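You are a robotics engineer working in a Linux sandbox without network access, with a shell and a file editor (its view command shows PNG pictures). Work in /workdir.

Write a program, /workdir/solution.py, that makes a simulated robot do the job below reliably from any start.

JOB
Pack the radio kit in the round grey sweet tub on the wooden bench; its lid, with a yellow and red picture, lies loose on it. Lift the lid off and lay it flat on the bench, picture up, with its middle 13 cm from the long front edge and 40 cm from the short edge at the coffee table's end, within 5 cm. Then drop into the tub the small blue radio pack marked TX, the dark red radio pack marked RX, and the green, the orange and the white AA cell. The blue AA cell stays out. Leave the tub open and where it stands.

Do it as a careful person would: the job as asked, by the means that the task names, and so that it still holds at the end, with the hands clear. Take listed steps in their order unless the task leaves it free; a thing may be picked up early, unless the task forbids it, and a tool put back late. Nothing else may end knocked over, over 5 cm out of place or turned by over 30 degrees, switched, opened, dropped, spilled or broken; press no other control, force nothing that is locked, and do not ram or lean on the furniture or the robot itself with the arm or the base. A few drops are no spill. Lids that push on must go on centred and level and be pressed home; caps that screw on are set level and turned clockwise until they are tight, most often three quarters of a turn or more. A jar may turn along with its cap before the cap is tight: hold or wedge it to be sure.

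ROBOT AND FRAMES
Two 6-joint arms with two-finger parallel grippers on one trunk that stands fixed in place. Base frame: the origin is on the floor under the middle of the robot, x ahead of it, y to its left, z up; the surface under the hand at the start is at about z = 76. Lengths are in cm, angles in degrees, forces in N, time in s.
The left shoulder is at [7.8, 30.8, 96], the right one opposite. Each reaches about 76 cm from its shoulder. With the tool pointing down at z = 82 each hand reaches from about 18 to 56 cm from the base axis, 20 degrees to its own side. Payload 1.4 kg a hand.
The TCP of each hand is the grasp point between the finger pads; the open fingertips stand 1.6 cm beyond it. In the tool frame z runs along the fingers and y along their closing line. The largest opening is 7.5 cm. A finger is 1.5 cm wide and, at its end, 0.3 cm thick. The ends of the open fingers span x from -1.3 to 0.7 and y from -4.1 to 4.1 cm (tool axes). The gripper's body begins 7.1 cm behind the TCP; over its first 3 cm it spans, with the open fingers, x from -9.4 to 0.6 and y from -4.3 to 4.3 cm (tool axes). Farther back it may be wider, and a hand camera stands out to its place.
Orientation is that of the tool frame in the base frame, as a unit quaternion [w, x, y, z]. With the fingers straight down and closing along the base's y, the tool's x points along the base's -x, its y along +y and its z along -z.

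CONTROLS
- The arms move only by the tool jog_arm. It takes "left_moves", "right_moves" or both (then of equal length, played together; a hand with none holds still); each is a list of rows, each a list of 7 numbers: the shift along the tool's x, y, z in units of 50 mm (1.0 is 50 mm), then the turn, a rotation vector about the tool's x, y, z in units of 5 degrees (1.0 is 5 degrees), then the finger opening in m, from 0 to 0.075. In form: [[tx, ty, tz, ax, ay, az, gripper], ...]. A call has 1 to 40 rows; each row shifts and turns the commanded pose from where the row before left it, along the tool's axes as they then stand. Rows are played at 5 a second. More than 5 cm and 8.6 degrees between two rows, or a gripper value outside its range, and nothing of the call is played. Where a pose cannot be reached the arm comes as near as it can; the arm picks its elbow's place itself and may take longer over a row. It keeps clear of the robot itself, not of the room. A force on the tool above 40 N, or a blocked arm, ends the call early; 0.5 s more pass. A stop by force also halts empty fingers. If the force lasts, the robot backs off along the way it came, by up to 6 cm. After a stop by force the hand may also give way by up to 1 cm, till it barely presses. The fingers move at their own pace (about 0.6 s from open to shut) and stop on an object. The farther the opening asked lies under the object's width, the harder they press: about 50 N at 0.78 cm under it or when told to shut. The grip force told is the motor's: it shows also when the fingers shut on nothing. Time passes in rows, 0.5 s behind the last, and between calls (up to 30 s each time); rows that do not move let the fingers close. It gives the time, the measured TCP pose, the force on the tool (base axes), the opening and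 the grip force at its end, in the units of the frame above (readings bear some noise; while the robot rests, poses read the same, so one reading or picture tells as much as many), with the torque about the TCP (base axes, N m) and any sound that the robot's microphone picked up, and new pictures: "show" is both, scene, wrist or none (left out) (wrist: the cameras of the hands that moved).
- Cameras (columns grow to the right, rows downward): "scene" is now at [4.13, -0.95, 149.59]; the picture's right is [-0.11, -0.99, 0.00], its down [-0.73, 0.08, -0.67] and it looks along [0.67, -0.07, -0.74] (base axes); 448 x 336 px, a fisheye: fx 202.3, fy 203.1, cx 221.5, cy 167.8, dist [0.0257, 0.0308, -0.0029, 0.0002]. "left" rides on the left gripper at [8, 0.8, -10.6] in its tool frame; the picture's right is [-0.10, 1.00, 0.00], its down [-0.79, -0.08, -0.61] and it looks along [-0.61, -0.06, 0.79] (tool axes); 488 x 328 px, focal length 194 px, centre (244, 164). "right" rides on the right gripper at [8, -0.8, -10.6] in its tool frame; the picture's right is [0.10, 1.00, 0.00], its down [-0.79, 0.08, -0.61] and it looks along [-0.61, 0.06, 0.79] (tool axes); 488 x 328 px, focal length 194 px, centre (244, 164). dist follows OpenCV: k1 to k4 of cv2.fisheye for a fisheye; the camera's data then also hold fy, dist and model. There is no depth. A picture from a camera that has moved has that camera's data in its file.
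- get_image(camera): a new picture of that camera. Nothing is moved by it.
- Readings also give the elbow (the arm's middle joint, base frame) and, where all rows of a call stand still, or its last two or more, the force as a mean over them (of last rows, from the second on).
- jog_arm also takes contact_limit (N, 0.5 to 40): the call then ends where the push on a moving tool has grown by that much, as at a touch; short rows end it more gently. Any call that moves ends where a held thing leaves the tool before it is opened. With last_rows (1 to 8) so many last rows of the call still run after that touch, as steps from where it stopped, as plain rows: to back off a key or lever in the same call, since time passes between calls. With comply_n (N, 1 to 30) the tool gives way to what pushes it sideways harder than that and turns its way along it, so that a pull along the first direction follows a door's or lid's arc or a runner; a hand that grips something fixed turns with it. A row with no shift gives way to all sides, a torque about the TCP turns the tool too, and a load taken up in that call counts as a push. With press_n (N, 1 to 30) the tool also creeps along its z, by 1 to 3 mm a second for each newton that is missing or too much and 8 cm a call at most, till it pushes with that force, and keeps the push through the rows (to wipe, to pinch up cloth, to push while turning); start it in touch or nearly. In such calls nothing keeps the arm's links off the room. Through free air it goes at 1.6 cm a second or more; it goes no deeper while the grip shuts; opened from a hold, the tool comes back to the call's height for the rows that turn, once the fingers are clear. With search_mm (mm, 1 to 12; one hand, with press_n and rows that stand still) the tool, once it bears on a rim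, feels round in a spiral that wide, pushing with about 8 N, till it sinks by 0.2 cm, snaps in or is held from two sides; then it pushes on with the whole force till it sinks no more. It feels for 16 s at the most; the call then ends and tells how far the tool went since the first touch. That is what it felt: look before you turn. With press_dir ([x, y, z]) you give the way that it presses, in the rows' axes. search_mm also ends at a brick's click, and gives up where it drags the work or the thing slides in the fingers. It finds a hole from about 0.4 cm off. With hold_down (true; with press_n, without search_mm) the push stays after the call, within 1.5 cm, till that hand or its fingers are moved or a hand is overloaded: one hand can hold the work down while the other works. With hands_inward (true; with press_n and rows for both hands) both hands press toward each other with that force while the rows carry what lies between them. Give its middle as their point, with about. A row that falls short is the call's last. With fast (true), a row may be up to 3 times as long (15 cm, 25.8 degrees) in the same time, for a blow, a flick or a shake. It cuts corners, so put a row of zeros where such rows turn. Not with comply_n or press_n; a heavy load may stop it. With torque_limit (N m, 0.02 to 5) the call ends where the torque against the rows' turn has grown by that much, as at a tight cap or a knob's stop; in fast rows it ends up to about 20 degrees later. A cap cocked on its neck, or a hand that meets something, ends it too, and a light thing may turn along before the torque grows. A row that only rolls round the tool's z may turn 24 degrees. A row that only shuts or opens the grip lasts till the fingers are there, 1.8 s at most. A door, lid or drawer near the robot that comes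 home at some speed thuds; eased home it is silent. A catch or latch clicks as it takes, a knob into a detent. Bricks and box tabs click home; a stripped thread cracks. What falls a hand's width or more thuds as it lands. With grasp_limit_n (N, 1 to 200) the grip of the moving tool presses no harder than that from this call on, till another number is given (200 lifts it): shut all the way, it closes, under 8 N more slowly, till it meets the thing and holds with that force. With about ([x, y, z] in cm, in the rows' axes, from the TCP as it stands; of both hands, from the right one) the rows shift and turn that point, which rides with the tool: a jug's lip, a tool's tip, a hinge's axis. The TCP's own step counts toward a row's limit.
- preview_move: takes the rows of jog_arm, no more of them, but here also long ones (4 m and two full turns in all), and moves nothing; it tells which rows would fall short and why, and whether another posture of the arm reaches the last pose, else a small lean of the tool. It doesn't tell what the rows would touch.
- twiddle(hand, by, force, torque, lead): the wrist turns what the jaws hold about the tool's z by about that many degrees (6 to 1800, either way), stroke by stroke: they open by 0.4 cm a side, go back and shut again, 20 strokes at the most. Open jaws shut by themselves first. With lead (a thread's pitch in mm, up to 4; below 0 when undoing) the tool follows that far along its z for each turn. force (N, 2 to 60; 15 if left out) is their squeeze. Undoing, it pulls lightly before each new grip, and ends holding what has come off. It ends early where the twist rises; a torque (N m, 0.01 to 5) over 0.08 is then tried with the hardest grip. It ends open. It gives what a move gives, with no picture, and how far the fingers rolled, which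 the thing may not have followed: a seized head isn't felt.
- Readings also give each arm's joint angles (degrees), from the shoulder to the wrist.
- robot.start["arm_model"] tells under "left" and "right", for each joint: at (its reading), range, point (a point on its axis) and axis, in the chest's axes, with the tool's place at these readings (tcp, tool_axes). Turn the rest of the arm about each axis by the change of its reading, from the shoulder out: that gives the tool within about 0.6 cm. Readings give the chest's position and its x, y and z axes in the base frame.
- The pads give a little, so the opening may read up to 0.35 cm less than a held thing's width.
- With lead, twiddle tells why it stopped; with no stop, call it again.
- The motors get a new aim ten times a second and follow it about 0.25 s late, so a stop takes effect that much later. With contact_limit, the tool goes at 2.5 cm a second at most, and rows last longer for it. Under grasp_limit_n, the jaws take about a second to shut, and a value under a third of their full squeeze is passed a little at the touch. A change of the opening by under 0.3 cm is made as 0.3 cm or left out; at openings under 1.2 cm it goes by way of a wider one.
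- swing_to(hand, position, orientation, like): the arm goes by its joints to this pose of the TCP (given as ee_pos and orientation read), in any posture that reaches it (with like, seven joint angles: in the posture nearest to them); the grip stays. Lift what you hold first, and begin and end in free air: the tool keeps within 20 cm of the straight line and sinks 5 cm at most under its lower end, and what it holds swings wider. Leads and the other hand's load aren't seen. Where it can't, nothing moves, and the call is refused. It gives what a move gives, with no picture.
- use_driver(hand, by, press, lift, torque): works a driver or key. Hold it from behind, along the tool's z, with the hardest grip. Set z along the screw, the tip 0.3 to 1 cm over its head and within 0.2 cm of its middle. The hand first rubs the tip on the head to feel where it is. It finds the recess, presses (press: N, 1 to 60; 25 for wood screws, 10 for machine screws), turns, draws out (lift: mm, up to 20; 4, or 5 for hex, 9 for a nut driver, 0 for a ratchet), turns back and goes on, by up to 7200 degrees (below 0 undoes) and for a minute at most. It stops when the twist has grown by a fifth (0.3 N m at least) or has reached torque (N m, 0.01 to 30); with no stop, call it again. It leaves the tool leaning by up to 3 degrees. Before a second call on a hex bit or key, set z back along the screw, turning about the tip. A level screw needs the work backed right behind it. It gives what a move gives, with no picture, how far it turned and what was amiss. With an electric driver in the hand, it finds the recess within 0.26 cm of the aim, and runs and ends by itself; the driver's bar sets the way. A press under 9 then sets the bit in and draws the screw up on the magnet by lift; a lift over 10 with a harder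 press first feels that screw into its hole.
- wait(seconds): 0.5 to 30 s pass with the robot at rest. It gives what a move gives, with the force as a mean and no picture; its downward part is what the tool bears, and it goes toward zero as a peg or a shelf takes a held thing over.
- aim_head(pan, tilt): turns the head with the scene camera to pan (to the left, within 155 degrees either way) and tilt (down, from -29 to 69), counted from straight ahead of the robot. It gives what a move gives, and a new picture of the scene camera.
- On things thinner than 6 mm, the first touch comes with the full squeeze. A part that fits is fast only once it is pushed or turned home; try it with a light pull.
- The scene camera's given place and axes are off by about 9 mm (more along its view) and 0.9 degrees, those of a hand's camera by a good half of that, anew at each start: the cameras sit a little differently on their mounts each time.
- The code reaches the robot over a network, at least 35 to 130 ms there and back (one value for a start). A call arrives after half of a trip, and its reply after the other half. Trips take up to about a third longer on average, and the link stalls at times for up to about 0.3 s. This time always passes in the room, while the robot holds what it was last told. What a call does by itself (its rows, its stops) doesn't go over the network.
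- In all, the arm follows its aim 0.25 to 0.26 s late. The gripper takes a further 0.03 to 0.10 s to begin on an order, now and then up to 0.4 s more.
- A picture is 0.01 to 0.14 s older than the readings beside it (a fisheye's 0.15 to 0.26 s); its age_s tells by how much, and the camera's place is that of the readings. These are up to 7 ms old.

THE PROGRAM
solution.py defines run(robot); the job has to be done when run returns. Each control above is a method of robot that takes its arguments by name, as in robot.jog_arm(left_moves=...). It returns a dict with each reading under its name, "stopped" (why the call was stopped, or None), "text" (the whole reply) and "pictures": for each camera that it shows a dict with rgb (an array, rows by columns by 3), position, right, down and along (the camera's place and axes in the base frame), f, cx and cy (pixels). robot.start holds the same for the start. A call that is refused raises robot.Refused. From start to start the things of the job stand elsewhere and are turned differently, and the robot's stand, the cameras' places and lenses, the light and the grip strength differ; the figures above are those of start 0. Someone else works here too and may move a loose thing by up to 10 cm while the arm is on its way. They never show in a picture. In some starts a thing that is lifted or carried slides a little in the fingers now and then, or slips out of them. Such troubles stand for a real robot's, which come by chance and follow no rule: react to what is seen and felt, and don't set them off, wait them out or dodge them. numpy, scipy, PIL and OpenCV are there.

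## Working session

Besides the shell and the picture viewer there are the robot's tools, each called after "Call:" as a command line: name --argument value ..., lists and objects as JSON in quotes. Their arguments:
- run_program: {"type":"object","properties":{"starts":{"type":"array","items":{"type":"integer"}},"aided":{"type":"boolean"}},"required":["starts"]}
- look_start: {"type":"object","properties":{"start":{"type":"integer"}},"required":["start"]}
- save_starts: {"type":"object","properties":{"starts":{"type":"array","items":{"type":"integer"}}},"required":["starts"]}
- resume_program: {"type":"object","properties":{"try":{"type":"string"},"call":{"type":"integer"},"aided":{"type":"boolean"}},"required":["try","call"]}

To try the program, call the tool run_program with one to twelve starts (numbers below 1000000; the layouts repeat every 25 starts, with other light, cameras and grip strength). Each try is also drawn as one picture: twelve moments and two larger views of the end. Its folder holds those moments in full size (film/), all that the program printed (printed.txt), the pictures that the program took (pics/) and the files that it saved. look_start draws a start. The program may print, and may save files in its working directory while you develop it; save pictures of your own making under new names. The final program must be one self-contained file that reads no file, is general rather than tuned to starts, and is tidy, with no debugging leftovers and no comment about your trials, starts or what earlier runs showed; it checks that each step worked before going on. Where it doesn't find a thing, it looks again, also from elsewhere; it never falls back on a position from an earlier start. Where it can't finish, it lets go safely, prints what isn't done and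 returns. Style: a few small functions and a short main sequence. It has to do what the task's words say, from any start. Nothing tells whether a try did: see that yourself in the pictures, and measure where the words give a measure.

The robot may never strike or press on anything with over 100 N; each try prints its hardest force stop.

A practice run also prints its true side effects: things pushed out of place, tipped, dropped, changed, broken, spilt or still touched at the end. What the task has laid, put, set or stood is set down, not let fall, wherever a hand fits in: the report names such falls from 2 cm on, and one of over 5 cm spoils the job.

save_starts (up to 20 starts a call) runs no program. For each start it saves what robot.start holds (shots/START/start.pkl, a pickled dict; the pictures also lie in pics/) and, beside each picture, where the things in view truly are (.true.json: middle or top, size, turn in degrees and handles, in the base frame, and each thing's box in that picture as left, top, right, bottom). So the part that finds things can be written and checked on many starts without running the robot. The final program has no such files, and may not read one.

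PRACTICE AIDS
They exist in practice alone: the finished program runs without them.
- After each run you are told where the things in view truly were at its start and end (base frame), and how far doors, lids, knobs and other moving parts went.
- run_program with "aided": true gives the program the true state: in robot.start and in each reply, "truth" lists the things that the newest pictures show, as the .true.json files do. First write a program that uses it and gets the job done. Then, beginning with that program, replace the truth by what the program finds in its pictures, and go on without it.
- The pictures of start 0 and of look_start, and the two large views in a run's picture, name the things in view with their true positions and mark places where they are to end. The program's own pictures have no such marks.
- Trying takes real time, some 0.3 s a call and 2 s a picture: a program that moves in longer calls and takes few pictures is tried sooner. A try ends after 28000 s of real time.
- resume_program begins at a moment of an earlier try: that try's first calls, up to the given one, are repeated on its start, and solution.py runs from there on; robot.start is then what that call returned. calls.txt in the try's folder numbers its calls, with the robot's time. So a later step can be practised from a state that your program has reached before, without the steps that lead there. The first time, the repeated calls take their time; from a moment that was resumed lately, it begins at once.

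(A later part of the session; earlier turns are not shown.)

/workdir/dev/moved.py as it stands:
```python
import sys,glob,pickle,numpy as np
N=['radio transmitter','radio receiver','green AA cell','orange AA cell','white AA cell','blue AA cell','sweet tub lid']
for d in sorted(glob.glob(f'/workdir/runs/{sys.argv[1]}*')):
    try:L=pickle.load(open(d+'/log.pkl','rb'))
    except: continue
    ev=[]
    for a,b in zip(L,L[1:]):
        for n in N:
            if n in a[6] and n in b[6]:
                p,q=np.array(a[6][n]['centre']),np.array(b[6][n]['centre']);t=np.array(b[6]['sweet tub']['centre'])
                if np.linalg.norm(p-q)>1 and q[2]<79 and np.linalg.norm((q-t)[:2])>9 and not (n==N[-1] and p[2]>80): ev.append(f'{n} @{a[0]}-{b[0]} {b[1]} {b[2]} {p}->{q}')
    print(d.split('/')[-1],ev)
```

Call:
run_program --starts '[43,50,51,52,53,54,55,56,57,58,59,60]' --aided true

```text
start 43: the program ran to its end; ended at 227 s after 156 calls; force stops 0; side effects: none; picture: runs/014_start43/film.png
truly, at the start (base frame, cm): sweet tub lid middle [40.7, -1.0, 81.3], turned -90.0 degrees; green AA cell middle [37.4, -25.1, 76.7], turned 177.0 degrees; sweet tub middle [43.0, 0.0, 78.5], turned -90.0 degrees; orange AA cell middle [49.8, -28.1, 76.7], turned 110.0 degrees; white AA cell middle [52.9, -33.7, 76.7], turned 1.0 degrees; radio receiver middle [43.5, -17.0, 77.3], turned -90.0 degrees; radio transmitter middle [31.5, -17.0, 77.3], turned -90.0 degrees; radio transmitter power button middle [28.4, -17.0, 78.7], slid to -0.0 (shut 0.0, open 0.2); copy button middle [57.4, -22.1, 79.9], slid to -0.0 (shut 0.0, open 0.2); backup drive power switch middle [59.6, -19.2, 80.0], turned to -12.0 degrees (shut -12.0, open 12.0); cable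 test button middle [58.6, 37.0, 80.5], slid to -0.0 (shut 0.0, open 0.2); erase button middle [59.4, -12.3, 80.5], slid to -0.0 (shut 0.0, open 0.2); card backup drive middle [59.5, -22.5, 77.8], turned -101.0 degrees; red memory card middle [61.3, -22.9, 79.5], turned -101.0 degrees; stop button middle [59.0, -9.7, 80.5], slid to -0.0 (shut 0.0, open 0.2); record button middle [58.6, -7.1, 80.5], slid to -0.0 (shut 0.0, open 0.2)
truly, at the end (base frame, cm): sweet tub lid middle [39.5, 24.0, 76.2], turned -90.0 degrees; sweet tub middle [42.8, 0.6, 78.5], turned -89.0 degrees; radio receiver middle [43.9, 0.8, 77.7], turned -53.0 degrees; radio transmitter middle [40.6, 4.1, 77.7], turned -39.0 degrees; blue AA cell middle [58.0, -50.8, 76.7], turned -55.0 degrees; cell test button middle [62.0, -36.4, 78.5], slid to -0.0 (shut 0.0, open 0.2); clear adapter pack middle [61.5, -62.5, 76.8], turned -99.0 degrees; cell tester middle [63.5, -34.5, 77.6], turned -80.0 degrees; copy button middle [57.4, -22.1, 79.9], slid to -0.0 (shut 0.0, open 0.2); sponge middle [61.5, -74.0, 77.6]
truly, parts that move: radio transmitter power button slides from 0 (shut) to 2 (open) mm: -0 at the start, -0 to -0 on the way, -0 at the end; copy button slides from 0 (shut) to 2 (open) mm: -0 at the start, -0 to -0 on the way, -0 at the end; backup drive power switch turns from -12 (shut) to 12 (open) degrees: -12 at the start, -12 to -12 on the way, -12 at the end; cable test button slides from 0 (shut) to 2 (open) mm: -0 at the start, -0 to -0 on the way, -0 at the end; erase button slides from 0 (shut) to 2 (open) mm: -0 at the start, -0 to -0 on the way, -0 at the end; stop button slides from 0 (shut) to 2 (open) mm: -0 at the start, -0 to -0 on the way, -0 at the end; record button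 slides from 0 (shut) to 2 (open) mm: -0 at the start, -0 to -0 on the way, -0 at the end; recorder power switch turns from -12 (shut) to 12 (open) degrees: -12 at the start, -12 to -12 on the way, -12 at the end
The kit is packed and the lid lies at its place.

start 50: the program ran to its end; ended at 210 s after 150 calls; force stops 0; side effects: none; picture: runs/014_start50/film.png
truly, at the start (base frame, cm): sweet tub lid middle [40.7, 4.0, 81.3], turned -90.0 degrees; green AA cell middle [32.1, -17.9, 76.7], turned 62.0 degrees; sweet tub middle [43.0, 5.0, 78.5], turned -90.0 degrees; orange AA cell middle [44.5, -24.5, 76.7], turned -150.0 degrees; white AA cell middle [32.5, -26.4, 76.7], turned 111.0 degrees; radio receiver middle [43.5, -12.0, 77.3], turned -90.0 degrees; radio transmitter middle [31.5, -12.0, 77.3], turned -90.0 degrees; radio transmitter power button middle [28.4, -12.0, 78.7], slid to -0.0 (shut 0.0, open 0.2); copy button middle [57.4, -17.1, 79.9], slid to -0.0 (shut 0.0, open 0.2); backup drive power switch middle [59.6, -14.2, 80.0], turned to -12.0 degrees (shut -12.0, open 12.0); card backup drive middle [59.5, -17.5, 77.8], turned -101.0 degrees; cable test button middle [58.6, 42.0, 80.5], slid to -0.0 (shut 0.0, open 0.2); red memory card middle [61.3, -17.9, 79.5], turned -101.0 degrees; erase button middle [59.4, -7.3, 80.5], slid to -0.0 (shut 0.0, open 0.2); stop button middle [59.0, -4.7, 80.5], slid to -0.0 (shut 0.0, open 0.2); cell test button middle [62.0, -31.4, 78.5], slid to -0.0 (shut 0.0, open 0.2)
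truly, at the end (base frame, cm): sweet tub lid middle [40.3, 29.6, 76.2], turned -90.0 degrees; test bench top [63.5, -5.0, 76.0], turned -90.0 degrees; sweet tub middle [42.8, 5.4, 78.5], turned -91.0 degrees; radio receiver middle [43.0, 5.4, 77.7], turned -43.0 degrees; radio transmitter middle [40.0, 8.0, 77.7], turned -43.0 degrees; blue AA cell middle [58.0, -45.8, 76.7], turned -55.0 degrees; clear adapter pack middle [61.5, -57.5, 76.8], turned -99.0 degrees; cell test button middle [62.0, -31.4, 78.5], slid to -0.0 (shut 0.0, open 0.2); sponge middle [61.5, -69.0, 77.6]; cell tester middle [63.5, -29.5, 77.6], turned -80.0 degrees
truly, parts that move: radio transmitter power button slides from 0 (shut) to 2 (open) mm: -0 at the start, -0 to -0 on the way, -0 at the end; copy button slides from 0 (shut) to 2 (open) mm: -0 at the start, -0 to -0 on the way, -0 at the end; backup drive power switch turns from -12 (shut) to 12 (open) degrees: -12 at the start, -12 to -12 on the way, -12 at the end; cable test button slides from 0 (shut) to 2 (open) mm: -0 at the start, -0 to -0 on the way, -0 at the end; erase button slides from 0 (shut) to 2 (open) mm: -0 at the start, -0 to -0 on the way, -0 at the end; stop button slides from 0 (shut) to 2 (open) mm: -0 at the start, -0 to -0 on the way, -0 at the end; cell test button slides from 0 (shut) to 2 (open) mm: -0 at the start, -0 to -0 on the way, -0 at the end; record button slides from 0 (shut) to 2 (open) mm: -0 at the start, -0 to -0 on the way, -0 at the end
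The kit is packed and the lid lies at its place.

start 51: the program ran to its end; ended at 221 s after 146 calls; force stops 0; side effects: none; picture: runs/014_start51/film.png
truly, at the start (base frame, cm): sweet tub lid middle [40.7, 4.0, 81.3], turned -90.0 degrees; green AA cell middle [30.3, -16.4, 76.7], turned -76.0 degrees; sweet tub middle [43.0, 5.0, 78.5], turned -90.0 degrees; orange AA cell middle [52.8, -33.9, 76.7], turned -158.0 degrees; white AA cell middle [43.9, -24.9, 76.7], turned 34.0 degrees; radio receiver middle [43.5, -12.0, 77.3], turned -90.0 degrees; radio transmitter middle [31.5, -12.0, 77.3], turned -90.0 degrees; radio transmitter power button middle [28.4, -12.0, 78.7], slid to -0.0 (shut 0.0, open 0.2); copy button middle [57.4, -17.1, 79.9], slid to -0.0 (shut 0.0, open 0.2); cable test button middle [58.6, 42.0, 80.5], slid to -0.0 (shut 0.0, open 0.2); backup drive power switch middle [59.6, -14.2, 80.0], turned to -12.0 degrees (shut -12.0, open 12.0); card backup drive middle [59.5, -17.5, 77.8], turned -101.0 degrees; red memory card middle [61.3, -17.9, 79.5], turned -101.0 degrees; tone generator power switch middle [58.4, 26.7, 80.4], turned to -12.0 degrees (shut -12.0, open 12.0); erase button middle [59.4, -7.3, 80.5], slid to -0.0 (shut 0.0, open 0.2); cell test button middle [62.0, -31.4, 78.5], slid to -0.0 (shut 0.0, open 0.2)
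truly, at the end (base frame, cm): sweet tub lid middle [39.4, 29.2, 76.2], turned -90.0 degrees; test bench top [63.5, -5.0, 76.0], turned -90.0 degrees; sweet tub middle [43.0, 5.6, 78.5], turned -88.0 degrees; white AA cell middle [45.4, 1.9, 78.2], turned 134.0 degrees; radio receiver middle [44.0, 6.1, 77.7], turned -49.0 degrees; radio transmitter middle [39.8, 8.0, 77.7], turned -45.0 degrees; blue AA cell middle [58.0, -45.8, 76.7], turned -55.0 degrees; clear adapter pack middle [61.5, -57.5, 76.8], turned -99.0 degrees; cell test button middle [62.0, -31.4, 78.5], slid to -0.0 (shut 0.0, open 0.2); sponge middle [61.5, -69.0, 77.6]; cell tester middle [63.5, -29.5, 77.6], turned -80.0 degrees
truly, parts that move: radio transmitter power button slides from 0 (shut) to 2 (open) mm: -0 at the start, -0 to -0 on the way, -0 at the end; copy button slides from 0 (shut) to 2 (open) mm: -0 at the start, -0 to -0 on the way, -0 at the end; cable test button slides from 0 (shut) to 2 (open) mm: -0 at the start, -0 to -0 on the way, -0 at the end; backup drive power switch turns from -12 (shut) to 12 (open) degrees: -12 at the start, -12 to -12 on the way, -12 at the end; tone generator power switch turns from -12 (shut) to 12 (open) degrees: -12 at the start, -12 to -12 on the way, -12 at the end; erase button slides from 0 (shut) to 2 (open) mm: -0 at the start, -0 to -0 on the way, -0 at the end; cell test button slides from 0 (shut) to 2 (open) mm: -0 at the start, -0 to -0 on the way, -0 at the end; stop button slides from 0 (shut) to 2 (open) mm: -0 at the start, -0 to -0 on the way, -0 at the end
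The kit is packed and the lid lies at its place.

start 52: the program ran to its end; ended at 227 s after 160 calls; force stops 0; side effects: none; picture: runs/014_start52/film.png
truly, at the start (base frame, cm): sweet tub lid middle [45.7, 4.0, 81.3], turned -90.0 degrees; green AA cell middle [37.8, -23.3, 76.7], turned -129.0 degrees; sweet tub middle [48.0, 5.0, 78.5], turned -90.0 degrees; orange AA cell middle [51.2, -31.1, 76.7], turned -92.0 degrees; white AA cell middle [36.6, -30.2, 76.7], turned -176.0 degrees; radio receiver middle [48.5, -12.0, 77.3], turned -90.0 degrees; radio transmitter middle [36.5, -12.0, 77.3], turned -90.0 degrees; cable test button middle [63.6, 42.0, 80.5], slid to -0.0 (shut 0.0, open 0.2); backup drive power switch middle [64.6, -14.2, 80.0], turned to -12.0 degrees (shut -12.0, open 12.0); tone generator power switch middle [63.4, 26.7, 80.4], turned to -12.0 degrees (shut -12.0, open 12.0); cable tester power switch middle [64.9, 53.1, 80.6], turned to -12.0 degrees (shut -12.0, open 12.0); erase button middle [64.4, -7.3, 80.5], slid to -0.0 (shut 0.0, open 0.2); card backup drive middle [64.5, -17.5, 77.8], turned -101.0 degrees; stop button middle [64.0, -4.7, 80.5], slid to -0.0 (shut 0.0, open 0.2); red memory card middle [66.3, -17.9, 79.5], turned -101.0 degrees; record button middle [63.6, -2.1, 80.5], slid to -0.0 (shut 0.0, open 0.2)
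truly, at the end (base frame, cm): sweet tub lid middle [43.8, 32.7, 76.2], turned -83.0 degrees; test bench top [68.5, -5.0, 76.0], turned -90.0 degrees; sweet tub middle [48.0, 5.0, 78.5], turned -90.0 degrees; radio receiver middle [49.6, 5.2, 77.7], turned -55.0 degrees; radio transmitter middle [46.7, 8.4, 77.7], turned -52.0 degrees; blue AA cell middle [63.0, -45.8, 76.7], turned -55.0 degrees; clear adapter pack middle [66.5, -57.5, 76.8], turned -99.0 degrees
truly, parts that move: cable test button slides from 0 (shut) to 2 (open) mm: -0 at the start, -0 to -0 on the way, -0 at the end; backup drive power switch turns from -12 (shut) to 12 (open) degrees: -12 at the start, -12 to -12 on the way, -12 at the end; tone generator power switch turns from -12 (shut) to 12 (open) degrees: -12 at the start, -12 to -12 on the way, -12 at the end; cable tester power switch turns from -12 (shut) to 12 (open) degrees: -12 at the start, -12 to -12 on the way, -12 at the end; erase button slides from 0 (shut) to 2 (open) mm: -0 at the start, -0 to -0 on the way, -0 at the end; stop button slides from 0 (shut) to 2 (open) mm: -0 at the start, -0 to -0 on the way, -0 at the end; record button slides from 0 (shut) to 2 (open) mm: -0 at the start, -0 to -0 on the way, -0 at the end; recorder power switch turns from -12 (shut) to 12 (open) degrees: -12 at the start, -12 to -12 on the way, -12 at the end
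The kit is packed and the lid lies at its place.

start 53: the program ran to its end; ended at 211 s after 149 calls; force stops 0; side effects: none; picture: runs/014_start53/film.png
truly, at the start (base frame, cm): sweet tub lid middle [45.7, -1.0, 81.3], turned -90.0 degrees; green AA cell middle [43.2, -36.1, 76.7], turned -16.0 degrees; sweet tub middle [48.0, 0.0, 78.5], turned -90.0 degrees; orange AA cell middle [55.3, -28.8, 76.7], turned -64.0 degrees; white AA cell middle [55.9, -19.8, 76.7], turned 17.0 degrees; radio receiver middle [48.5, -17.0, 77.3], turned -90.0 degrees; radio transmitter middle [36.5, -17.0, 77.3], turned -90.0 degrees; cable test button middle [63.6, 37.0, 80.5], slid to -0.0 (shut 0.0, open 0.2); cable tester power switch middle [64.9, 48.1, 80.6], turned to -12.0 degrees (shut -12.0, open 12.0); backup drive power switch middle [64.6, -19.2, 80.0], turned to -12.0 degrees (shut -12.0, open 12.0); card backup drive middle [64.5, -22.5, 77.8], turned -101.0 degrees; red memory card middle [66.3, -22.9, 79.5], turned -101.0 degrees; erase button middle [64.4, -12.3, 80.5], slid to -0.0 (shut 0.0, open 0.2); stop button middle [64.0, -9.7, 80.5], slid to -0.0 (shut 0.0, open 0.2); cable tester middle [67.2, 42.0, 78.2], turned -97.0 degrees; tone generator power switch middle [63.4, 21.7, 80.4], turned to -12.0 degrees (shut -12.0, open 12.0)
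truly, at the end (base frame, cm): sweet tub lid middle [45.1, 25.8, 76.2], turned -92.0 degrees; sweet tub middle [47.9, 0.2, 78.5], turned -90.0 degrees; white AA cell middle [50.9, -3.8, 78.1], turned -52.0 degrees; radio receiver middle [49.6, 0.4, 77.7], turned -51.0 degrees; radio transmitter middle [46.7, 3.8, 77.7], turned -46.0 degrees; blue AA cell middle [63.0, -50.8, 76.7], turned -55.0 degrees; cell test button middle [67.0, -36.4, 78.5], slid to -0.0 (shut 0.0, open 0.2); clear adapter pack middle [66.5, -62.5, 76.8], turned -99.0 degrees
truly, parts that move: cable test button slides from 0 (shut) to 2 (open) mm: -0 at the start, -0 to -0 on the way, -0 at the end; cable tester power switch turns from -12 (shut) to 12 (open) degrees: -12 at the start, -12 to -12 on the way, -12 at the end; backup drive power switch turns from -12 (shut) to 12 (open) degrees: -12 at the start, -12 to -12 on the way, -12 at the end; erase button slides from 0 (shut) to 2 (open) mm: -0 at the start, -0 to -0 on the way, -0 at the end; stop button slides from 0 (shut) to 2 (open) mm: -0 at the start, -0 to -0 on the way, -0 at the end; tone generator power switch turns from -12 (shut) to 12 (open) degrees: -12 at the start, -12 to -12 on the way, -12 at the end; record button slides from 0 (shut) to 2 (open) mm: -0 at the start, -0 to -0 on the way, -0 at the end; recorder power switch turns from -12 (shut) to 12 (open) degrees: -12 at the start, -12 to -12 on the way, -12 at the end
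The kit is packed and the lid lies at its place.

start 54: the program ran to its end; ended at 224 s after 154 calls; force stops 0; side effects: none; picture: runs/014_start54/film.png
truly, at the start (base frame, cm): sweet tub lid middle [45.7, 4.0, 81.3], turned -90.0 degrees; green AA cell middle [40.5, -31.6, 76.7], turned 40.0 degrees; sweet tub middle [48.0, 5.0, 78.5], turned -90.0 degrees; orange AA cell middle [40.0, -23.2, 76.7], turned 155.0 degrees; radio receiver middle [48.5, -12.0, 77.3], turned -90.0 degrees; radio transmitter middle [36.5, -12.0, 77.3], turned -90.0 degrees; cable test button middle [63.6, 42.0, 80.5], slid to -0.0 (shut 0.0, open 0.2); backup drive power switch middle [64.6, -14.2, 80.0], turned to -12.0 degrees (shut -12.0, open 12.0); card backup drive middle [64.5, -17.5, 77.8], turned -101.0 degrees; red memory card middle [66.3, -17.9, 79.5], turned -101.0 degrees; cable tester power switch middle [64.9, 53.1, 80.6], turned to -12.0 degrees (shut -12.0, open 12.0); tone generator power switch middle [63.4, 26.7, 80.4], turned to -12.0 degrees (shut -12.0, open 12.0); erase button middle [64.4, -7.3, 80.5], slid to -0.0 (shut 0.0, open 0.2); stop button middle [64.0, -4.7, 80.5], slid to -0.0 (shut 0.0, open 0.2); cable tester middle [67.2, 47.0, 78.2], turned -97.0 degrees; pitch knob middle [64.6, 22.5, 80.9], turned to 135.0 degrees (shut 0.0, open 270.0)
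truly, at the end (base frame, cm): sweet tub lid middle [44.5, 29.5, 76.2], turned -90.0 degrees; sweet tub middle [47.9, 6.0, 78.5], turned -85.0 degrees; radio receiver middle [48.5, 6.0, 77.7], turned -50.0 degrees; radio transmitter middle [44.7, 8.3, 77.7], turned -47.0 degrees; blue AA cell middle [63.0, -45.8, 76.7], turned -55.0 degrees; clear adapter pack middle [66.5, -57.5, 76.8], turned -99.0 degrees
truly, parts that move: cable test button slides from 0 (shut) to 2 (open) mm: -0 at the start, -0 to -0 on the way, -0 at the end; backup drive power switch turns from -12 (shut) to 12 (open) degrees: -12 at the start, -12 to -12 on the way, -12 at the end; cable tester power switch turns from -12 (shut) to 12 (open) degrees: -12 at the start, -12 to -12 on the way, -12 at the end; tone generator power switch turns from -12 (shut) to 12 (open) degrees: -12 at the start, -12 to -12 on the way, -12 at the end; erase button slides from 0 (shut) to 2 (open) mm: -0 at the start, -0 to -0 on the way, -0 at the end; stop button slides from 0 (shut) to 2 (open) mm: -0 at the start, -0 to -0 on the way, -0 at the end; pitch knob turns from 0 (shut) to 270 (open) degrees: 135 at the start, 135 to 135 on the way, 135 at the end; record button slides from 0 (shut) to 2 (open) mm: -0 at the start, -0 to -0 on the way, -0 at the end
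The kit is packed and the lid lies at its place.

start 55: the program ran to its end; ended at 227 s after 150 calls; force stops 0; side effects: none; picture: runs/014_start55/film.png
truly, at the start (base frame, cm): sweet tub lid middle [40.7, 4.0, 81.3], turned -90.0 degrees; green AA cell middle [28.9, -32.8, 76.7], turned 15.0 degrees; sweet tub middle [43.0, 5.0, 78.5], turned -90.0 degrees; orange AA cell middle [45.1, -32.8, 76.7], turned -142.0 degrees; white AA cell middle [36.5, -30.1, 76.7], turned -21.0 degrees; radio receiver middle [43.5, -12.0, 77.3], turned -90.0 degrees; radio transmitter middle [31.5, -12.0, 77.3], turned -90.0 degrees; cable test button middle [58.6, 42.0, 80.5], slid to -0.0 (shut 0.0, open 0.2); copy button middle [57.4, -17.1, 79.9], slid to -0.0 (shut 0.0, open 0.2); tone generator power switch middle [58.4, 26.7, 80.4], turned to -12.0 degrees (shut -12.0, open 12.0); backup drive power switch middle [59.6, -14.2, 80.0], turned to -12.0 degrees (shut -12.0, open 12.0); card backup drive middle [59.5, -17.5, 77.8], turned -101.0 degrees; red memory card middle [61.3, -17.9, 79.5], turned -101.0 degrees; cell test button middle [62.0, -31.4, 78.5], slid to -0.0 (shut 0.0, open 0.2); pitch knob middle [59.6, 22.5, 80.9], turned to 135.0 degrees (shut 0.0, open 270.0); cable tester middle [62.2, 47.0, 78.2], turned -97.0 degrees
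truly, at the end (base frame, cm): sweet tub lid middle [40.4, 30.2, 76.2], turned -91.0 degrees; test bench top [63.5, -5.0, 76.0], turned -90.0 degrees; sweet tub middle [42.9, 5.1, 78.5], turned -91.0 degrees; radio receiver middle [43.9, 5.2, 77.7], turned -42.0 degrees; radio transmitter middle [40.5, 7.6, 77.7], turned -41.0 degrees; blue AA cell middle [58.0, -45.8, 76.7], turned -55.0 degrees; clear adapter pack middle [61.5, -57.5, 76.8], turned -99.0 degrees; cell test button middle [62.0, -31.4, 78.5], slid to -0.0 (shut 0.0, open 0.2); sponge middle [61.5, -69.0, 77.6]; cell tester middle [63.5, -29.5, 77.6], turned -80.0 degrees
truly, parts that move: cable test button slides from 0 (shut) to 2 (open) mm: -0 at the start, -0 to -0 on the way, -0 at the end; copy button slides from 0 (shut) to 2 (open) mm: -0 at the start, -0 to -0 on the way, -0 at the end; tone generator power switch turns from -12 (shut) to 12 (open) degrees: -12 at the start, -12 to -12 on the way, -12 at the end; backup drive power switch turns from -12 (shut) to 12 (open) degrees: -12 at the start, -12 to -12 on the way, -12 at the end; cell test button slides from 0 (shut) to 2 (open) mm: -0 at the start, -0 to -0 on the way, -0 at the end; pitch knob turns from 0 (shut) to 270 (open) degrees: 135 at the start, 135 to 135 on the way, 135 at the end; erase button slides from 0 (shut) to 2 (open) mm: -0 at the start, -0 to -0 on the way, -0 at the end; stop button slides from 0 (shut) to 2 (open) mm: -0 at the start, -0 to -0 on the way, -0 at the end
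The kit is packed and the lid lies at its place.

start 56: the program ran to its end; ended at 219 s after 143 calls; force stops 0; side effects: none; picture: runs/014_start56/film.png
truly, at the start (base frame, cm): sweet tub lid middle [45.7, 4.0, 81.3], turned -90.0 degrees; green AA cell middle [42.7, -20.4, 76.7], turned -27.0 degrees; sweet tub middle [48.0, 5.0, 78.5], turned -90.0 degrees; orange AA cell middle [57.0, -28.6, 76.7], turned 77.0 degrees; white AA cell middle [46.5, -27.5, 76.7], turned -173.0 degrees; radio receiver middle [48.5, -12.0, 77.3], turned -90.0 degrees; radio transmitter middle [36.5, -12.0, 77.3], turned -90.0 degrees; backup drive power switch middle [64.6, -14.2, 80.0], turned to -12.0 degrees (shut -12.0, open 12.0); cable test button middle [63.6, 42.0, 80.5], slid to -0.0 (shut 0.0, open 0.2); erase button middle [64.4, -7.3, 80.5], slid to -0.0 (shut 0.0, open 0.2); stop button middle [64.0, -4.7, 80.5], slid to -0.0 (shut 0.0, open 0.2); card backup drive middle [64.5, -17.5, 77.8], turned -101.0 degrees; record button middle [63.6, -2.1, 80.5], slid to -0.0 (shut 0.0, open 0.2); red memory card middle [66.3, -17.9, 79.5], turned -101.0 degrees; recorder power switch middle [63.3, 0.6, 80.6], turned to -12.0 degrees (shut -12.0, open 12.0); cable tester power switch middle [64.9, 53.1, 80.6], turned to -12.0 degrees (shut -12.0, open 12.0)
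truly, at the end (base frame, cm): sweet tub lid middle [45.5, 30.3, 76.2], turned -89.0 degrees; test bench top [68.5, -5.0, 76.0], turned -90.0 degrees; sweet tub middle [48.8, 6.4, 78.5], turned -80.0 degrees; orange AA cell middle [50.6, 2.9, 77.1], turned 133.0 degrees; radio receiver middle [49.1, 6.3, 77.7], turned -47.0 degrees; radio transmitter middle [45.3, 9.0, 77.7], turned -43.0 degrees; blue AA cell middle [63.0, -45.8, 76.7], turned -55.0 degrees; clear adapter pack middle [66.5, -57.5, 76.8], turned -99.0 degrees
truly, parts that move: backup drive power switch turns from -12 (shut) to 12 (open) degrees: -12 at the start, -12 to -12 on the way, -12 at the end; cable test button slides from 0 (shut) to 2 (open) mm: -0 at the start, -0 to -0 on the way, -0 at the end; erase button slides from 0 (shut) to 2 (open) mm: -0 at the start, -0 to -0 on the way, -0 at the end; stop button slides from 0 (shut) to 2 (open) mm: -0 at the start, -0 to -0 on the way, -0 at the end; record button slides from 0 (shut) to 2 (open) mm: -0 at the start, -0 to -0 on the way, -0 at the end; recorder power switch turns from -12 (shut) to 12 (open) degrees: -12 at the start, -12 to -12 on the way, -12 at the end; cable tester power switch turns from -12 (shut) to 12 (open) degrees: -12 at the start, -12 to -12 on the way, -12 at the end; copy button slides from 0 (shut) to 2 (open) mm: -0 at the start, -0 to -0 on the way, -0 at the end
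The kit is packed and the lid lies at its place.

start 57: the program ran to its end; ended at 384 s after 289 calls; force stops 0; side effects: none; picture: runs/014_start57/film.png
truly, at the start (base frame, cm): sweet tub lid middle [40.7, 4.0, 81.3], turned -90.0 degrees; green AA cell middle [28.6, -18.1, 76.7], turned -37.0 degrees; sweet tub middle [43.0, 5.0, 78.5], turned -90.0 degrees; orange AA cell middle [43.2, -24.9, 76.7], turned 134.0 degrees; white AA cell middle [37.5, -33.3, 76.7], turned 106.0 degrees; radio receiver middle [43.5, -12.0, 77.3], turned -90.0 degrees; radio transmitter middle [31.5, -12.0, 77.3], turned -90.0 degrees; radio transmitter power button middle [28.4, -12.0, 78.7], slid to -0.0 (shut 0.0, open 0.2); cable test button middle [58.6, 42.0, 80.5], slid to -0.0 (shut 0.0, open 0.2); copy button middle [57.4, -17.1, 79.9], slid to -0.0 (shut 0.0, open 0.2); backup drive power switch middle [59.6, -14.2, 80.0], turned to -12.0 degrees (shut -12.0, open 12.0); tone generator power switch middle [58.4, 26.7, 80.4], turned to -12.0 degrees (shut -12.0, open 12.0); card backup drive middle [59.5, -17.5, 77.8], turned -101.0 degrees; red memory card middle [61.3, -17.9, 79.5], turned -101.0 degrees; cable tester middle [62.2, 47.0, 78.2], turned -97.0 degrees; erase button middle [59.4, -7.3, 80.5], slid to -0.0 (shut 0.0, open 0.2)
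truly, at the end (base frame, cm): sweet tub lid middle [39.8, 30.5, 76.2], turned -88.0 degrees; test bench top [63.5, -5.0, 76.0], turned -90.0 degrees; sweet tub middle [43.0, 5.2, 78.5], turned -89.0 degrees; orange AA cell middle [44.0, 3.4, 77.1], turned 138.0 degrees; radio receiver middle [43.4, -8.3, 77.6], turned 55.0 degrees; radio transmitter middle [41.2, 8.2, 77.7], turned -55.0 degrees; blue AA cell middle [58.0, -45.8, 76.7], turned -55.0 degrees; clear adapter pack middle [61.5, -57.5, 76.8], turned -99.0 degrees; cell test button middle [62.0, -31.4, 78.5], slid to -0.0 (shut 0.0, open 0.2); sponge middle [61.5, -69.0, 77.6]; cell tester middle [63.5, -29.5, 77.6], turned -80.0 degrees
truly, parts that move: radio transmitter power button slides from 0 (shut) to 2 (open) mm: -0 at the start, -0 to -0 on the way, -0 at the end; cable test button slides from 0 (shut) to 2 (open) mm: -0 at the start, -0 to -0 on the way, -0 at the end; copy button slides from 0 (shut) to 2 (open) mm: -0 at the start, -0 to -0 on the way, -0 at the end; backup drive power switch turns from -12 (shut) to 12 (open) degrees: -12 at the start, -12 to -12 on the way, -12 at the end; tone generator power switch turns from -12 (shut) to 12 (open) degrees: -12 at the start, -12 to -12 on the way, -12 at the end; erase button slides from 0 (shut) to 2 (open) mm: -0 at the start, -0 to -0 on the way, -0 at the end; cell test button slides from 0 (shut) to 2 (open) mm: -0 at the start, -0 to -0 on the way, -0 at the end; stop button slides from 0 (shut) to 2 (open) mm: -0 at the start, -0 to -0 on the way, -0 at the end
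Not done: RX pack

start 58: the program ran to its end; ended at 220 s after 157 calls; force stops 0; side effects: none; picture: runs/014_start58/film.png
truly, at the start (base frame, cm): sweet tub lid middle [45.7, -1.0, 81.3], turned -90.0 degrees; green AA cell middle [37.0, -31.4, 76.7], turned -124.0 degrees; sweet tub middle [48.0, 0.0, 78.5], turned -90.0 degrees; orange AA cell middle [49.3, -32.2, 76.7], turned 155.0 degrees; white AA cell middle [44.1, -38.5, 76.7], turned 66.0 degrees; radio receiver middle [48.5, -17.0, 77.3], turned -90.0 degrees; radio transmitter middle [36.5, -17.0, 77.3], turned -90.0 degrees; copy button middle [62.4, -22.1, 79.9], slid to -0.0 (shut 0.0, open 0.2); cable test button middle [63.6, 37.0, 80.5], slid to -0.0 (shut 0.0, open 0.2); backup drive power switch middle [64.6, -19.2, 80.0], turned to -12.0 degrees (shut -12.0, open 12.0); card backup drive middle [64.5, -22.5, 77.8], turned -101.0 degrees; cable tester power switch middle [64.9, 48.1, 80.6], turned to -12.0 degrees (shut -12.0, open 12.0); erase button middle [64.4, -12.3, 80.5], slid to -0.0 (shut 0.0, open 0.2); red memory card middle [66.3, -22.9, 79.5], turned -101.0 degrees; stop button middle [64.0, -9.7, 80.5], slid to -0.0 (shut 0.0, open 0.2); record button middle [63.6, -7.1, 80.5], slid to -0.0 (shut 0.0, open 0.2)
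truly, at the end (base frame, cm): sweet tub lid middle [45.0, 25.0, 76.2], turned -89.0 degrees; sweet tub middle [47.5, -0.3, 78.5], turned -91.0 degrees; radio receiver middle [47.0, -2.3, 77.8], turned 119.0 degrees; radio transmitter middle [46.5, 3.3, 77.7], turned -61.0 degrees; blue AA cell middle [63.0, -50.8, 76.7], turned -55.0 degrees; cell test button middle [67.0, -36.4, 78.5], slid to -0.0 (shut 0.0, open 0.2); clear adapter pack middle [66.5, -62.5, 76.8], turned -99.0 degrees
truly, parts that move: copy button slides from 0 (shut) to 2 (open) mm: -0 at the start, -0 to -0 on the way, -0 at the end; cable test button slides from 0 (shut) to 2 (open) mm: -0 at the start, -0 to -0 on the way, -0 at the end; backup drive power switch turns from -12 (shut) to 12 (open) degrees: -12 at the start, -12 to -12 on the way, -12 at the end; cable tester power switch turns from -12 (shut) to 12 (open) degrees: -12 at the start, -12 to -12 on the way, -12 at the end; erase button slides from 0 (shut) to 2 (open) mm: -0 at the start, -0 to -0 on the way, -0 at the end; stop button slides from 0 (shut) to 2 (open) mm: -0 at the start, -0 to -0 on the way, -0 at the end; record button slides from 0 (shut) to 2 (open) mm: -0 at the start, -0 to -0 on the way, -0 at the end; recorder power switch turns from -12 (shut) to 12 (open) degrees: -12 at the start, -12 to -12 on the way, -12 at the end
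The kit is packed and the lid lies at its place.

start 59: the program ran to its end; ended at 201 s after 141 calls; force stops 0; side effects: none; picture: runs/014_start59/film.png
truly, at the start (base frame, cm): sweet tub lid middle [45.7, 4.0, 81.3], turned -90.0 degrees; sweet tub middle [48.0, 5.0, 78.5], turned -90.0 degrees; orange AA cell middle [43.0, -23.6, 76.7], turned 57.0 degrees; white AA cell middle [34.9, -17.1, 76.7], turned 75.0 degrees; radio receiver middle [48.5, -12.0, 77.3], turned -90.0 degrees; radio transmitter middle [36.5, -12.0, 77.3], turned -90.0 degrees; cable test button middle [63.6, 42.0, 80.5], slid to -0.0 (shut 0.0, open 0.2); backup drive power switch middle [64.6, -14.2, 80.0], turned to -12.0 degrees (shut -12.0, open 12.0); erase button middle [64.4, -7.3, 80.5], slid to -0.0 (shut 0.0, open 0.2); card backup drive middle [64.5, -17.5, 77.8], turned -101.0 degrees; stop button middle [64.0, -4.7, 80.5], slid to -0.0 (shut 0.0, open 0.2); cable tester power switch middle [64.9, 53.1, 80.6], turned to -12.0 degrees (shut -12.0, open 12.0); red memory card middle [66.3, -17.9, 79.5], turned -101.0 degrees; tone generator power switch middle [63.4, 26.7, 80.4], turned to -12.0 degrees (shut -12.0, open 12.0); recorder power switch middle [63.3, 0.6, 80.6], turned to -12.0 degrees (shut -12.0, open 12.0); cable tester middle [67.2, 47.0, 78.2], turned -97.0 degrees
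truly, at the end (base frame, cm): sweet tub lid middle [44.3, 29.8, 76.2], turned -91.0 degrees; test bench top [68.5, -5.0, 76.0], turned -90.0 degrees; sweet tub middle [48.7, 6.3, 78.5], turned -78.0 degrees; radio receiver middle [49.7, 6.6, 77.7], turned -38.0 degrees; radio transmitter middle [47.0, 9.8, 77.7], turned -39.0 degrees; blue AA cell middle [63.0, -45.8, 76.7], turned -55.0 degrees; clear adapter pack middle [66.5, -57.5, 76.8], turned -99.0 degrees
truly, parts that move: cable test button slides from 0 (shut) to 2 (open) mm: -0 at the start, -0 to -0 on the way, -0 at the end; backup drive power switch turns from -12 (shut) to 12 (open) degrees: -12 at the start, -12 to -12 on the way, -12 at the end; erase button slides from 0 (shut) to 2 (open) mm: -0 at the start, -0 to -0 on the way, -0 at the end; stop button slides from 0 (shut) to 2 (open) mm: -0 at the start, -0 to -0 on the way, -0 at the end; cable tester power switch turns from -12 (shut) to 12 (open) degrees: -12 at the start, -12 to -12 on the way, -12 at the end; tone generator power switch turns from -12 (shut) to 12 (open) degrees: -12 at the start, -12 to -12 on the way, -12 at the end; recorder power switch turns from -12 (shut) to 12 (open) degrees: -12 at the start, -12 to -12 on the way, -12 at the end; copy button slides from 0 (shut) to 2 (open) mm: -0 at the start, -0 to -0 on the way, -0 at the end
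The kit is packed and the lid lies at its place.

start 60: the program ran to its end; ended at 216 s after 147 calls; force stops 0; side effects: none; picture: runs/014_start60/film.png
truly, at the start (base frame, cm): sweet tub lid middle [40.7, -1.0, 81.3], turned -90.0 degrees; green AA cell middle [29.6, -25.3, 76.7], turned 98.0 degrees; sweet tub middle [43.0, 0.0, 78.5], turned -90.0 degrees; orange AA cell middle [50.7, -33.1, 76.7], turned 98.0 degrees; white AA cell middle [31.7, -33.3, 76.7], turned -114.0 degrees; radio receiver middle [43.5, -17.0, 77.3], turned -90.0 degrees; radio transmitter middle [31.5, -17.0, 77.3], turned -90.0 degrees; radio transmitter power button middle [28.4, -17.0, 78.7], slid to -0.0 (shut 0.0, open 0.2); copy button middle [57.4, -22.1, 79.9], slid to -0.0 (shut 0.0, open 0.2); cable test button middle [58.6, 37.0, 80.5], slid to -0.0 (shut 0.0, open 0.2); backup drive power switch middle [59.6, -19.2, 80.0], turned to -12.0 degrees (shut -12.0, open 12.0); cable tester power switch middle [59.9, 48.1, 80.6], turned to -12.0 degrees (shut -12.0, open 12.0); card backup drive middle [59.5, -22.5, 77.8], turned -101.0 degrees; red memory card middle [61.3, -22.9, 79.5], turned -101.0 degrees; erase button middle [59.4, -12.3, 80.5], slid to -0.0 (shut 0.0, open 0.2); stop button middle [59.0, -9.7, 80.5], slid to -0.0 (shut 0.0, open 0.2)
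truly, at the end (base frame, cm): sweet tub lid middle [40.9, 26.5, 76.2], turned -89.0 degrees; sweet tub middle [42.7, 0.5, 78.5], turned -93.0 degrees; orange AA cell middle [44.1, -2.8, 77.1], turned 132.0 degrees; white AA cell middle [46.3, -3.2, 77.1], turned -53.0 degrees; radio receiver middle [42.7, 0.3, 77.7], turned -53.0 degrees; radio transmitter middle [39.6, 3.2, 77.7], turned -49.0 degrees; blue AA cell middle [58.0, -50.8, 76.7], turned -55.0 degrees; cell test button middle [62.0, -36.4, 78.5], slid to -0.0 (shut 0.0, open 0.2); clear adapter pack middle [61.5, -62.5, 76.8], turned -99.0 degrees; cell tester middle [63.5, -34.5, 77.6], turned -80.0 degrees; copy button middle [57.4, -22.1, 79.9], slid to -0.0 (shut 0.0, open 0.2); card backup drive middle [59.5, -22.5, 77.8], turned -101.0 degrees; red memory card middle [61.3, -22.9, 79.5], turned -101.0 degrees
truly, parts that move: radio transmitter power button slides from 0 (shut) to 2 (open) mm: -0 at the start, -0 to -0 on the way, -0 at the end; copy button slides from 0 (shut) to 2 (open) mm: -0 at the start, -0 to -0 on the way, -0 at the end; cable test button slides from 0 (shut) to 2 (open) mm: -0 at the start, -0 to -0 on the way, -0 at the end; backup drive power switch turns from -12 (shut) to 12 (open) degrees: -12 at the start, -12 to -12 on the way, -12 at the end; cable tester power switch turns from -12 (shut) to 12 (open) degrees: -12 at the start, -12 to -12 on the way, -12 at the end; erase button slides from 0 (shut) to 2 (open) mm: -0 at the start, -0 to -0 on the way, -0 at the end; stop button slides from 0 (shut) to 2 (open) mm: -0 at the start, -0 to -0 on the way, -0 at the end; record button slides from 0 (shut) to 2 (open) mm: -0 at the start, -0 to -0 on the way, -0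 at the end
The kit is packed and the lid lies at its place.
```

```bash
cd /workdir/dev; python audit.py 014 | cut -c1-420; python moved.py 014 | grep -v "\[\]"; sed -n '/===== RX/,/packed/p' ../runs/014_start57/trace.txt | cut -c1-150 | head -70
```

```text
014_start43 lid [-0.5 -1. ] z 76.2 t 0 | tub [-0.2  0.6] 1.0 [(32, '', 0.6)] | r,z 4.1/77.7 1.1/77.7 6.4/77.1 3.1/77.1 4.6/77.1 | F (10, 'rise', 153)
     lookouts [1, 1, 1, 1, 2] 
014_start50 lid [ 0.3 -0.4] z 76.2 t 0 | tub [-0.2  0.4] -1.0 [] | r,z 3.8/77.7 0.2/77.7 6.4/77.1 3.4/77.1 5.1/77.1 | F (10, 'look', 148)
     lookouts [1, 1, 1, 1, 1] or120 fit_circle None; or127 fit_circle None
014_start51 lid [-0.6 -0.8] z 76.2 t 0 | tub [0.  0.6] 2.0 [(35, '', 0.6)] | r,z 4.0/77.7 1.1/77.7 5.1/77.1 3.5/77.1 4.4/78.2 | F (12, 'rise', 112)
     lookouts [1, 1, 1, 1, 1] gr 90 fit_circle None
014_start52 lid [-1.2  2.7] z 76.2 t 0 | tub [0. 0.] 0.0 [] | r,z 3.6/77.7 1.6/77.7 6.4/77.1 3.4/77.1 5.6/77.1 | F (15, 'put_in', 153)
     lookouts [1, 2, 1, 2, 1] or114  the held thing left the tool; or115 grasp False
014_start53 lid [0.1 0.8] z 76.2 t 0 | tub [-0.1  0.2] 0.0 [] | r,z 3.8/77.7 1.7/77.7 5.9/77.1 4.2/77.1 5.0/78.1 | F (10, 'put_in', 69)
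     lookouts [1, 2, 1, 1, 2] 
014_start54 lid [-0.5 -0.5] z 76.2 t 0 | tub [-0.1  1. ] 5.0 [(32, '', 1.0)] | r,z 3.9/77.7 0.6/77.7 6.2/77.1 4.5/77.1 4.4/78.4 | F (16, 'look', 112)
     lookouts [1, 1, 1, 1, 2] 
014_start55 lid [0.4 0.2] z 76.2 t 0 | tub [-0.1  0.1] -1.0 [] | r,z 3.5/77.7 1.0/77.7 5.8/77.1 4.1/77.1 5.0/78.2 | F (10, 'look', 141)
     lookouts [1, 1, 1, 2, 1] 
014_start56 lid [0.5 0.3] z 76.2 t 0 | tub [0.8 1.4] 10.0 [(33, '', 1.7)] | r,z 4.4/77.7 0.3/77.7 6.0/77.1 3.9/77.1 4.9/78.0 | F (15, 'put_in', 113)
     lookouts [1, 1, 1, 1, 1] 
014_start57 lid [-0.2  0.5] z 76.2 t 0 | tub [0.  0.2] 1.0 [] | r,z 3.5/77.7 13.5/77.6 6.4/77.1 2.1/77.1 3.7/77.1 | F (12, 'locate', 190)
     lookouts [1, 18, 1, 1, 1] RX 64  the held thing left the tool; RX 65 grasp False; RX 77 grasp False; RX 90 grasp False; RX106 grasp False; RX122 grasp False; RX134 grasp False; RX147 grasp False; RX163 grasp False; RX177 grasp False; RX189 grasp False; RX201 grasp False; RX216 grasp False; RX220 shows_in_tub False; RX220 packed False
014_start58 lid [0. 0.] z 76.2 t 0 | tub [-0.5 -0.3] -1.0 [(71, 'RX', 0.7)] | r,z 3.7/77.7 2.1/77.8 5.9/77.1 4.2/77.1 4.5/78.4 | F (9, 'locate', 82)
     lookouts [1, 9, 1, 1, 1] RX 69  the held thing left the tool; RX 75 put_in False
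014_start59 lid [-0.7 -0.2] z 76.2 t 0 | tub [0.7 1.3] 12.0 [(33, '', 1.4)] | r,z 3.9/77.7 1.0/77.7 5.9/77.1 3.9/77.1 5.0/78.0 | F (14, 'look', 94)
     lookouts [1, 1, 1, 1, 1] gr 88 fit_circle None
014_start60 lid [0.9 1.5] z 76.2 t 0 | tub [-0.3  0.5] -3.0 [(32, '', 0.6)] | r,z 4.1/77.7 0.2/77.7 6.5/77.1 3.6/77.1 5.2/77.1 | F (8, 'look', 138)
     lookouts [1, 1, 1, 1, 4]  21[('right hand out of reach, approached as far as the arm can', "row 1 (row 1: the arm can't take that pose fro
014_start52 ['orange AA cell @110-117 locate orange cell [ 51.2 -31.1  76.7]->[ 48.7 -31.3  76.7]']
014_start54 ['white AA cell @126-128 close_in white cell [ 51.2 -34.9  76.7]->[ 43.7 -32.1  76.7]']
014_start55 ['orange AA cell @102-104 close_in orange cell [ 45.1 -32.8  76.7]->[ 40.5 -39.3  76.7]']
014_start57 ['radio receiver @61-67 locate RX pack [ 43.5 -12.   77.3]->[ 43.7 -10.3  77.6]']
 52 ===== RX pack
 53   mv locate x1 [ 33.17 -24.16  97.14] err [ 0.17 -0.16  0.14] w 0.0 F [1.1, 0.5, 0.1] 
 54 find_item [(([ 41.93, -10.91]), 5)] | true [43.5, -12.0, 77.3] 0 t90
 55   mv close_in x1 [ 37.7  -11.25  89.4 ] err [-0.14 -0.01  0.77] w 5.02 F [0.5, -0.7, 2.0] 
 56 find_item [(([ 42.63, -11.38]), 3)] | true [43.5, -12.0, 77.3] 0 t90
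 57   mv close_in x1 [ 39.84 -11.49  84.32] err [-0.23  0.02 -0.08] w 5.02 F [-1.7, -0.4, 1.7] 
 58 find_item [(([ 42.79, -11.76]), 3)] | true [43.5, -12.0, 77.3] 0 t90
 60   mv close_in x2 [ 41.25 -11.87  81.61] err [ 0.1  -0.04 -0.25] w 5.02 F [-2.2, 0.5, 0.1] 
 61 find_item [(([ 42.63, -11.8 ]), 5)] | true [43.5, -12.0, 77.3] 0 t90
 62   mv grasp x1 [ 42.42 -11.62  78.8 ] err [0.18 0.21 0.36] w 5.02 F [-3.0, -1.3, 1.9] 
 63   mv grasp x1 [ 42.54 -11.52  78.85] err [0.12 0.1  0.05] w 3.24 F [-2.2, -1.4, 1.3] 
 64    !! stopped in row 5 (right hand): the held thing left the tool; the commanded pose is now the measured one 
 65   mv rise x2 [ 42.34 -11.65  87.39] err [-0.2  -0.13 -0.61] w 0.0 F [3.8, 2.5, -2.3] 
 65 grasp False | true [43.7, -10.3, 77.6] 5 t90
 66   mv locate x1 [ 43.96 -30.    94.85] err [-0.04  0.    0.85] w 0.0 F [-4.9, 0.1, -1.4] 
 67 find_item [(([41.9 , -9.51]), 17)] | true [43.7, -10.3, 77.6] 5 t90
 68   mv close_in x1 [ 37.86 -10.72  88.13] err [-0.12 -0.   -0.5 ] w 5.0 F [3.4, 0.9, -0.3] 
 69 find_item [(([43.14, -9.75]), 16)] | true [43.7, -10.3, 77.6] 5 t90
 70   mv close_in x1 [ 40.51 -10.46  84.82] err [-0.17  0.    0.42] w 5.0 F [-3.0, -0.9, -0.2] 
 71 find_item [(([ 43.35, -10.13]), 15)] | true [43.7, -10.3, 77.6] 5 t90
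 72   mv close_in x1 [ 41.78 -10.46  81.99] err [0.02 0.1  0.13] w 5.0 F [-3.3, -1.9, 0.5] 
 73 find_item [(([ 43.19, -10.3 ]), 16)] | true [43.7, -10.3, 77.6] 5 t90
 74   mv grasp x1 [ 42.92 -10.43  78.06] err [ 0.01 -0.05 -0.08] w 5.0 F [-3.7, -1.9, 1.4] 
 75   mv grasp x1 [ 43.06 -10.31  78.08] err [0.14 0.12 0.02] w 2.66 F [-1.9, -1.0, 1.0] 
 76   mv grasp x1 [ 43.07 -10.34  78.08] err [ 0.01 -0.03  0.  ] w 4.96 F [-0.5, -1.0, 0.9] 
 77   mv rise x1 [ 43.08 -10.36  87.  ] err [ 0.01 -0.02 -1.  ] w 4.96 F [-0.5, -0.8, -1.2] 
 77 grasp False | true [43.6, -10.3, 77.6] -32 t90
 78   mv locate x1 [ 42.17 -11.91  95.08] err [0.17 0.09 1.08] w 0.0 F [6.6, 3.2, 2.4] 
 79 find_item [(([42.74, -9.75]), 16)] | true [43.6, -10.3, 77.6] -32 t90
 80   mv close_in x1 [ 38.74 -10.88  88.09] err [-0.06  0.03 -0.54] w 4.96 F [2.8, 1.4, 0.5] 
 81 find_item [(([43.1, -9.7]), 15)] | true [43.6, -10.3, 77.6] -32 t90
 83   mv close_in x2 [ 40.66 -10.47  84.43] err [ 0.03 -0.08  0.03] w 4.96 F [-1.7, -0.5, 1.7] 
 84 find_item [(([ 43.33, -10.15]), 15)] | true [43.6, -10.3, 77.6] -32 t90
 85   mv close_in x1 [ 41.58 -10.74  81.76] err [-0.17 -0.15 -0.1 ] w 4.96 F [-2.7, -0.5, 2.0] 
 86 find_item [(([ 43.07, -10.23]), 16)] | true [43.6, -10.3, 77.6] -32 t90
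 87   mv grasp x1 [ 42.87 -10.45  77.83] err [-0.03 -0.17 -0.01] w 4.96 F [-3.5, -1.7, 0.9] 
 88   mv grasp x1 [ 43.21 -10.32  77.88] err [0.34 0.13 0.05] w 2.66 F [-2.5, -0.3, 0.6] 
 89   mv grasp x1 [ 43.21 -10.32  77.88] err [0. 0. 0.] w 4.96 F [-1.5, -1.6, 0.8] 
 90   mv rise x1 [ 43.09 -10.45  86.92] err [-0.12 -0.13 -1.08] w 4.96 F [-0.8, 0.7, -2.3] 
 90 grasp False | true [43.6, -10.2, 77.6] -32 t90
 91   mv locate x1 [ 32.07 -43.82  95.4 ] err [0.07 0.18 0.4 ] w 0.0 F [-2.7, 2.0, -1.4] 
 92 find_item [] | true [43.6, -10.2, 77.6] -32 t90
 93   mv locate x1 [29.68 -6.02 94.08] err [-0.32 -0.02  0.08] w 0.0 F [-4.0, -3.3, -1.2] 
 94 find_item [(([42.48, -9.17]), 16)] | true [43.6, -10.2, 77.6] -32 t90
 95   mv close_in x1 [ 38.48 -10.23  88.1 ] err [-0.06  0.09 -0.53] w 5.04 F [2.6, 2.4, 0.9] 
 96 find_item [(([43.21, -9.85]), 15)] | true [43.6, -10.2, 77.6] -32 t90
 98   mv close_in x2 [ 40.98 -10.55  84.45] err [ 0.24 -0.03  0.05] w 5.04 F [-1.8, 0.2, 0.8] 
 99 find_item [(([ 43.15, -10.02]), 16)] | true [43.6, -10.2, 77.6] -32 t90
100   mv close_in x1 [ 41.38 -10.43  81.86] err [-0.19  0.05 -0.  ] w 5.04 F [-1.2, -0.2, 0.7] 
101 find_item [(([ 42.66, -10.26]), 15)] | true [43.6, -10.2, 77.6] -32 t90
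102   mv grasp x1 [ 42.23 -10.37  77.88] err [-0.26 -0.07  0.04] w 5.04 F [-0.6, 0.9, 2.0] 
103   mv grasp x1 [ 42.3  -10.32  77.87] err [ 0.07  0.05 -0.01] w 2.66 F [0.0, 0.0, 1.6] 
104   mv grasp x1 [ 42.31 -10.34  77.86] err [ 0.01 -0.02 -0.01] w 4.96 F [0.6, 0.2, 2.0] 
106   mv rise x2 [ 42.41 -10.32  88.08] err [0.1  0.02 0.08] w 4.96 F [-1.0, -0.5, -1.9] 
106 grasp False | true [43.6, -10.1, 77.6] -33 t90
107   mv locate x1 [38.22  7.91 96.3 ] err [ 0.22 -0.09  1.3 ] w 0.0 F [-1.2, -0.8, -1.1] 
108 find_item [] | true [43.6, -10.1, 77.6] -33 t90
109   mv locate x1 [ 33.52 -23.65  96.41] err [ 0.52  0.35 -0.59] w 0.0 F [4.5, 1.5, 1.7] 
110 find_item [(([42.21, -9.01]), 14)] | true [43.6, -10.1, 77.6] -33 t90
111   mv close_in x1 [ 37.61 -10.3   89.21] err [-0.62 -0.29  0.58] w 4.96 F [1.5, -0.6, 0.7] 
112 find_item [(([43.21, -9.47]), 15)] | true [43.6, -10.1, 77.6] -33 t90
113   mv close_in x1 [ 40.53 -10.24  84.3 ] err [-0.2  -0.11 -0.1 ] w 4.96 F [-4.6, -1.6, 0.7] 
114 find_item [(([43.19, -9.96]), 15)] | true [43.6, -10.1, 77.6] -33 t90
116   mv close_in x2 [ 41.72 -10.36  81.8 ] err [ 0.12  0.02 -0.06] w 4.96 F [0.5, 0.3, 0.6] 
117 find_item [(([ 43.  , -10.05]), 14)] | true [43.6, -10.1, 77.6] -33 t90
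119   mv grasp x2 [ 42.49 -10.11  77.77] err [-0.34 -0.02 -0.07] w 4.96 F [-1.5, -1.6, 1.9] 
120   mv grasp x1 [42.89 -9.95 77.76] err [ 0.4   0.16 -0.01] w 2.66 F [-2.7, -1.4, 1.8] 
121   mv grasp x1 [42.96 -9.98 77.76] err [ 0.07 -0.03  0.  ] w 4.96 F [-1.7, -0.6, 1.0] 
122   mv rise x1 [ 42.95 -10.1   86.99] err [-0.01 -0.12 -1.01] w 4.96 F [0.2, 0.0, -2.4] 
122 grasp False | true [43.6, -9.9, 77.6] -34 t90
```

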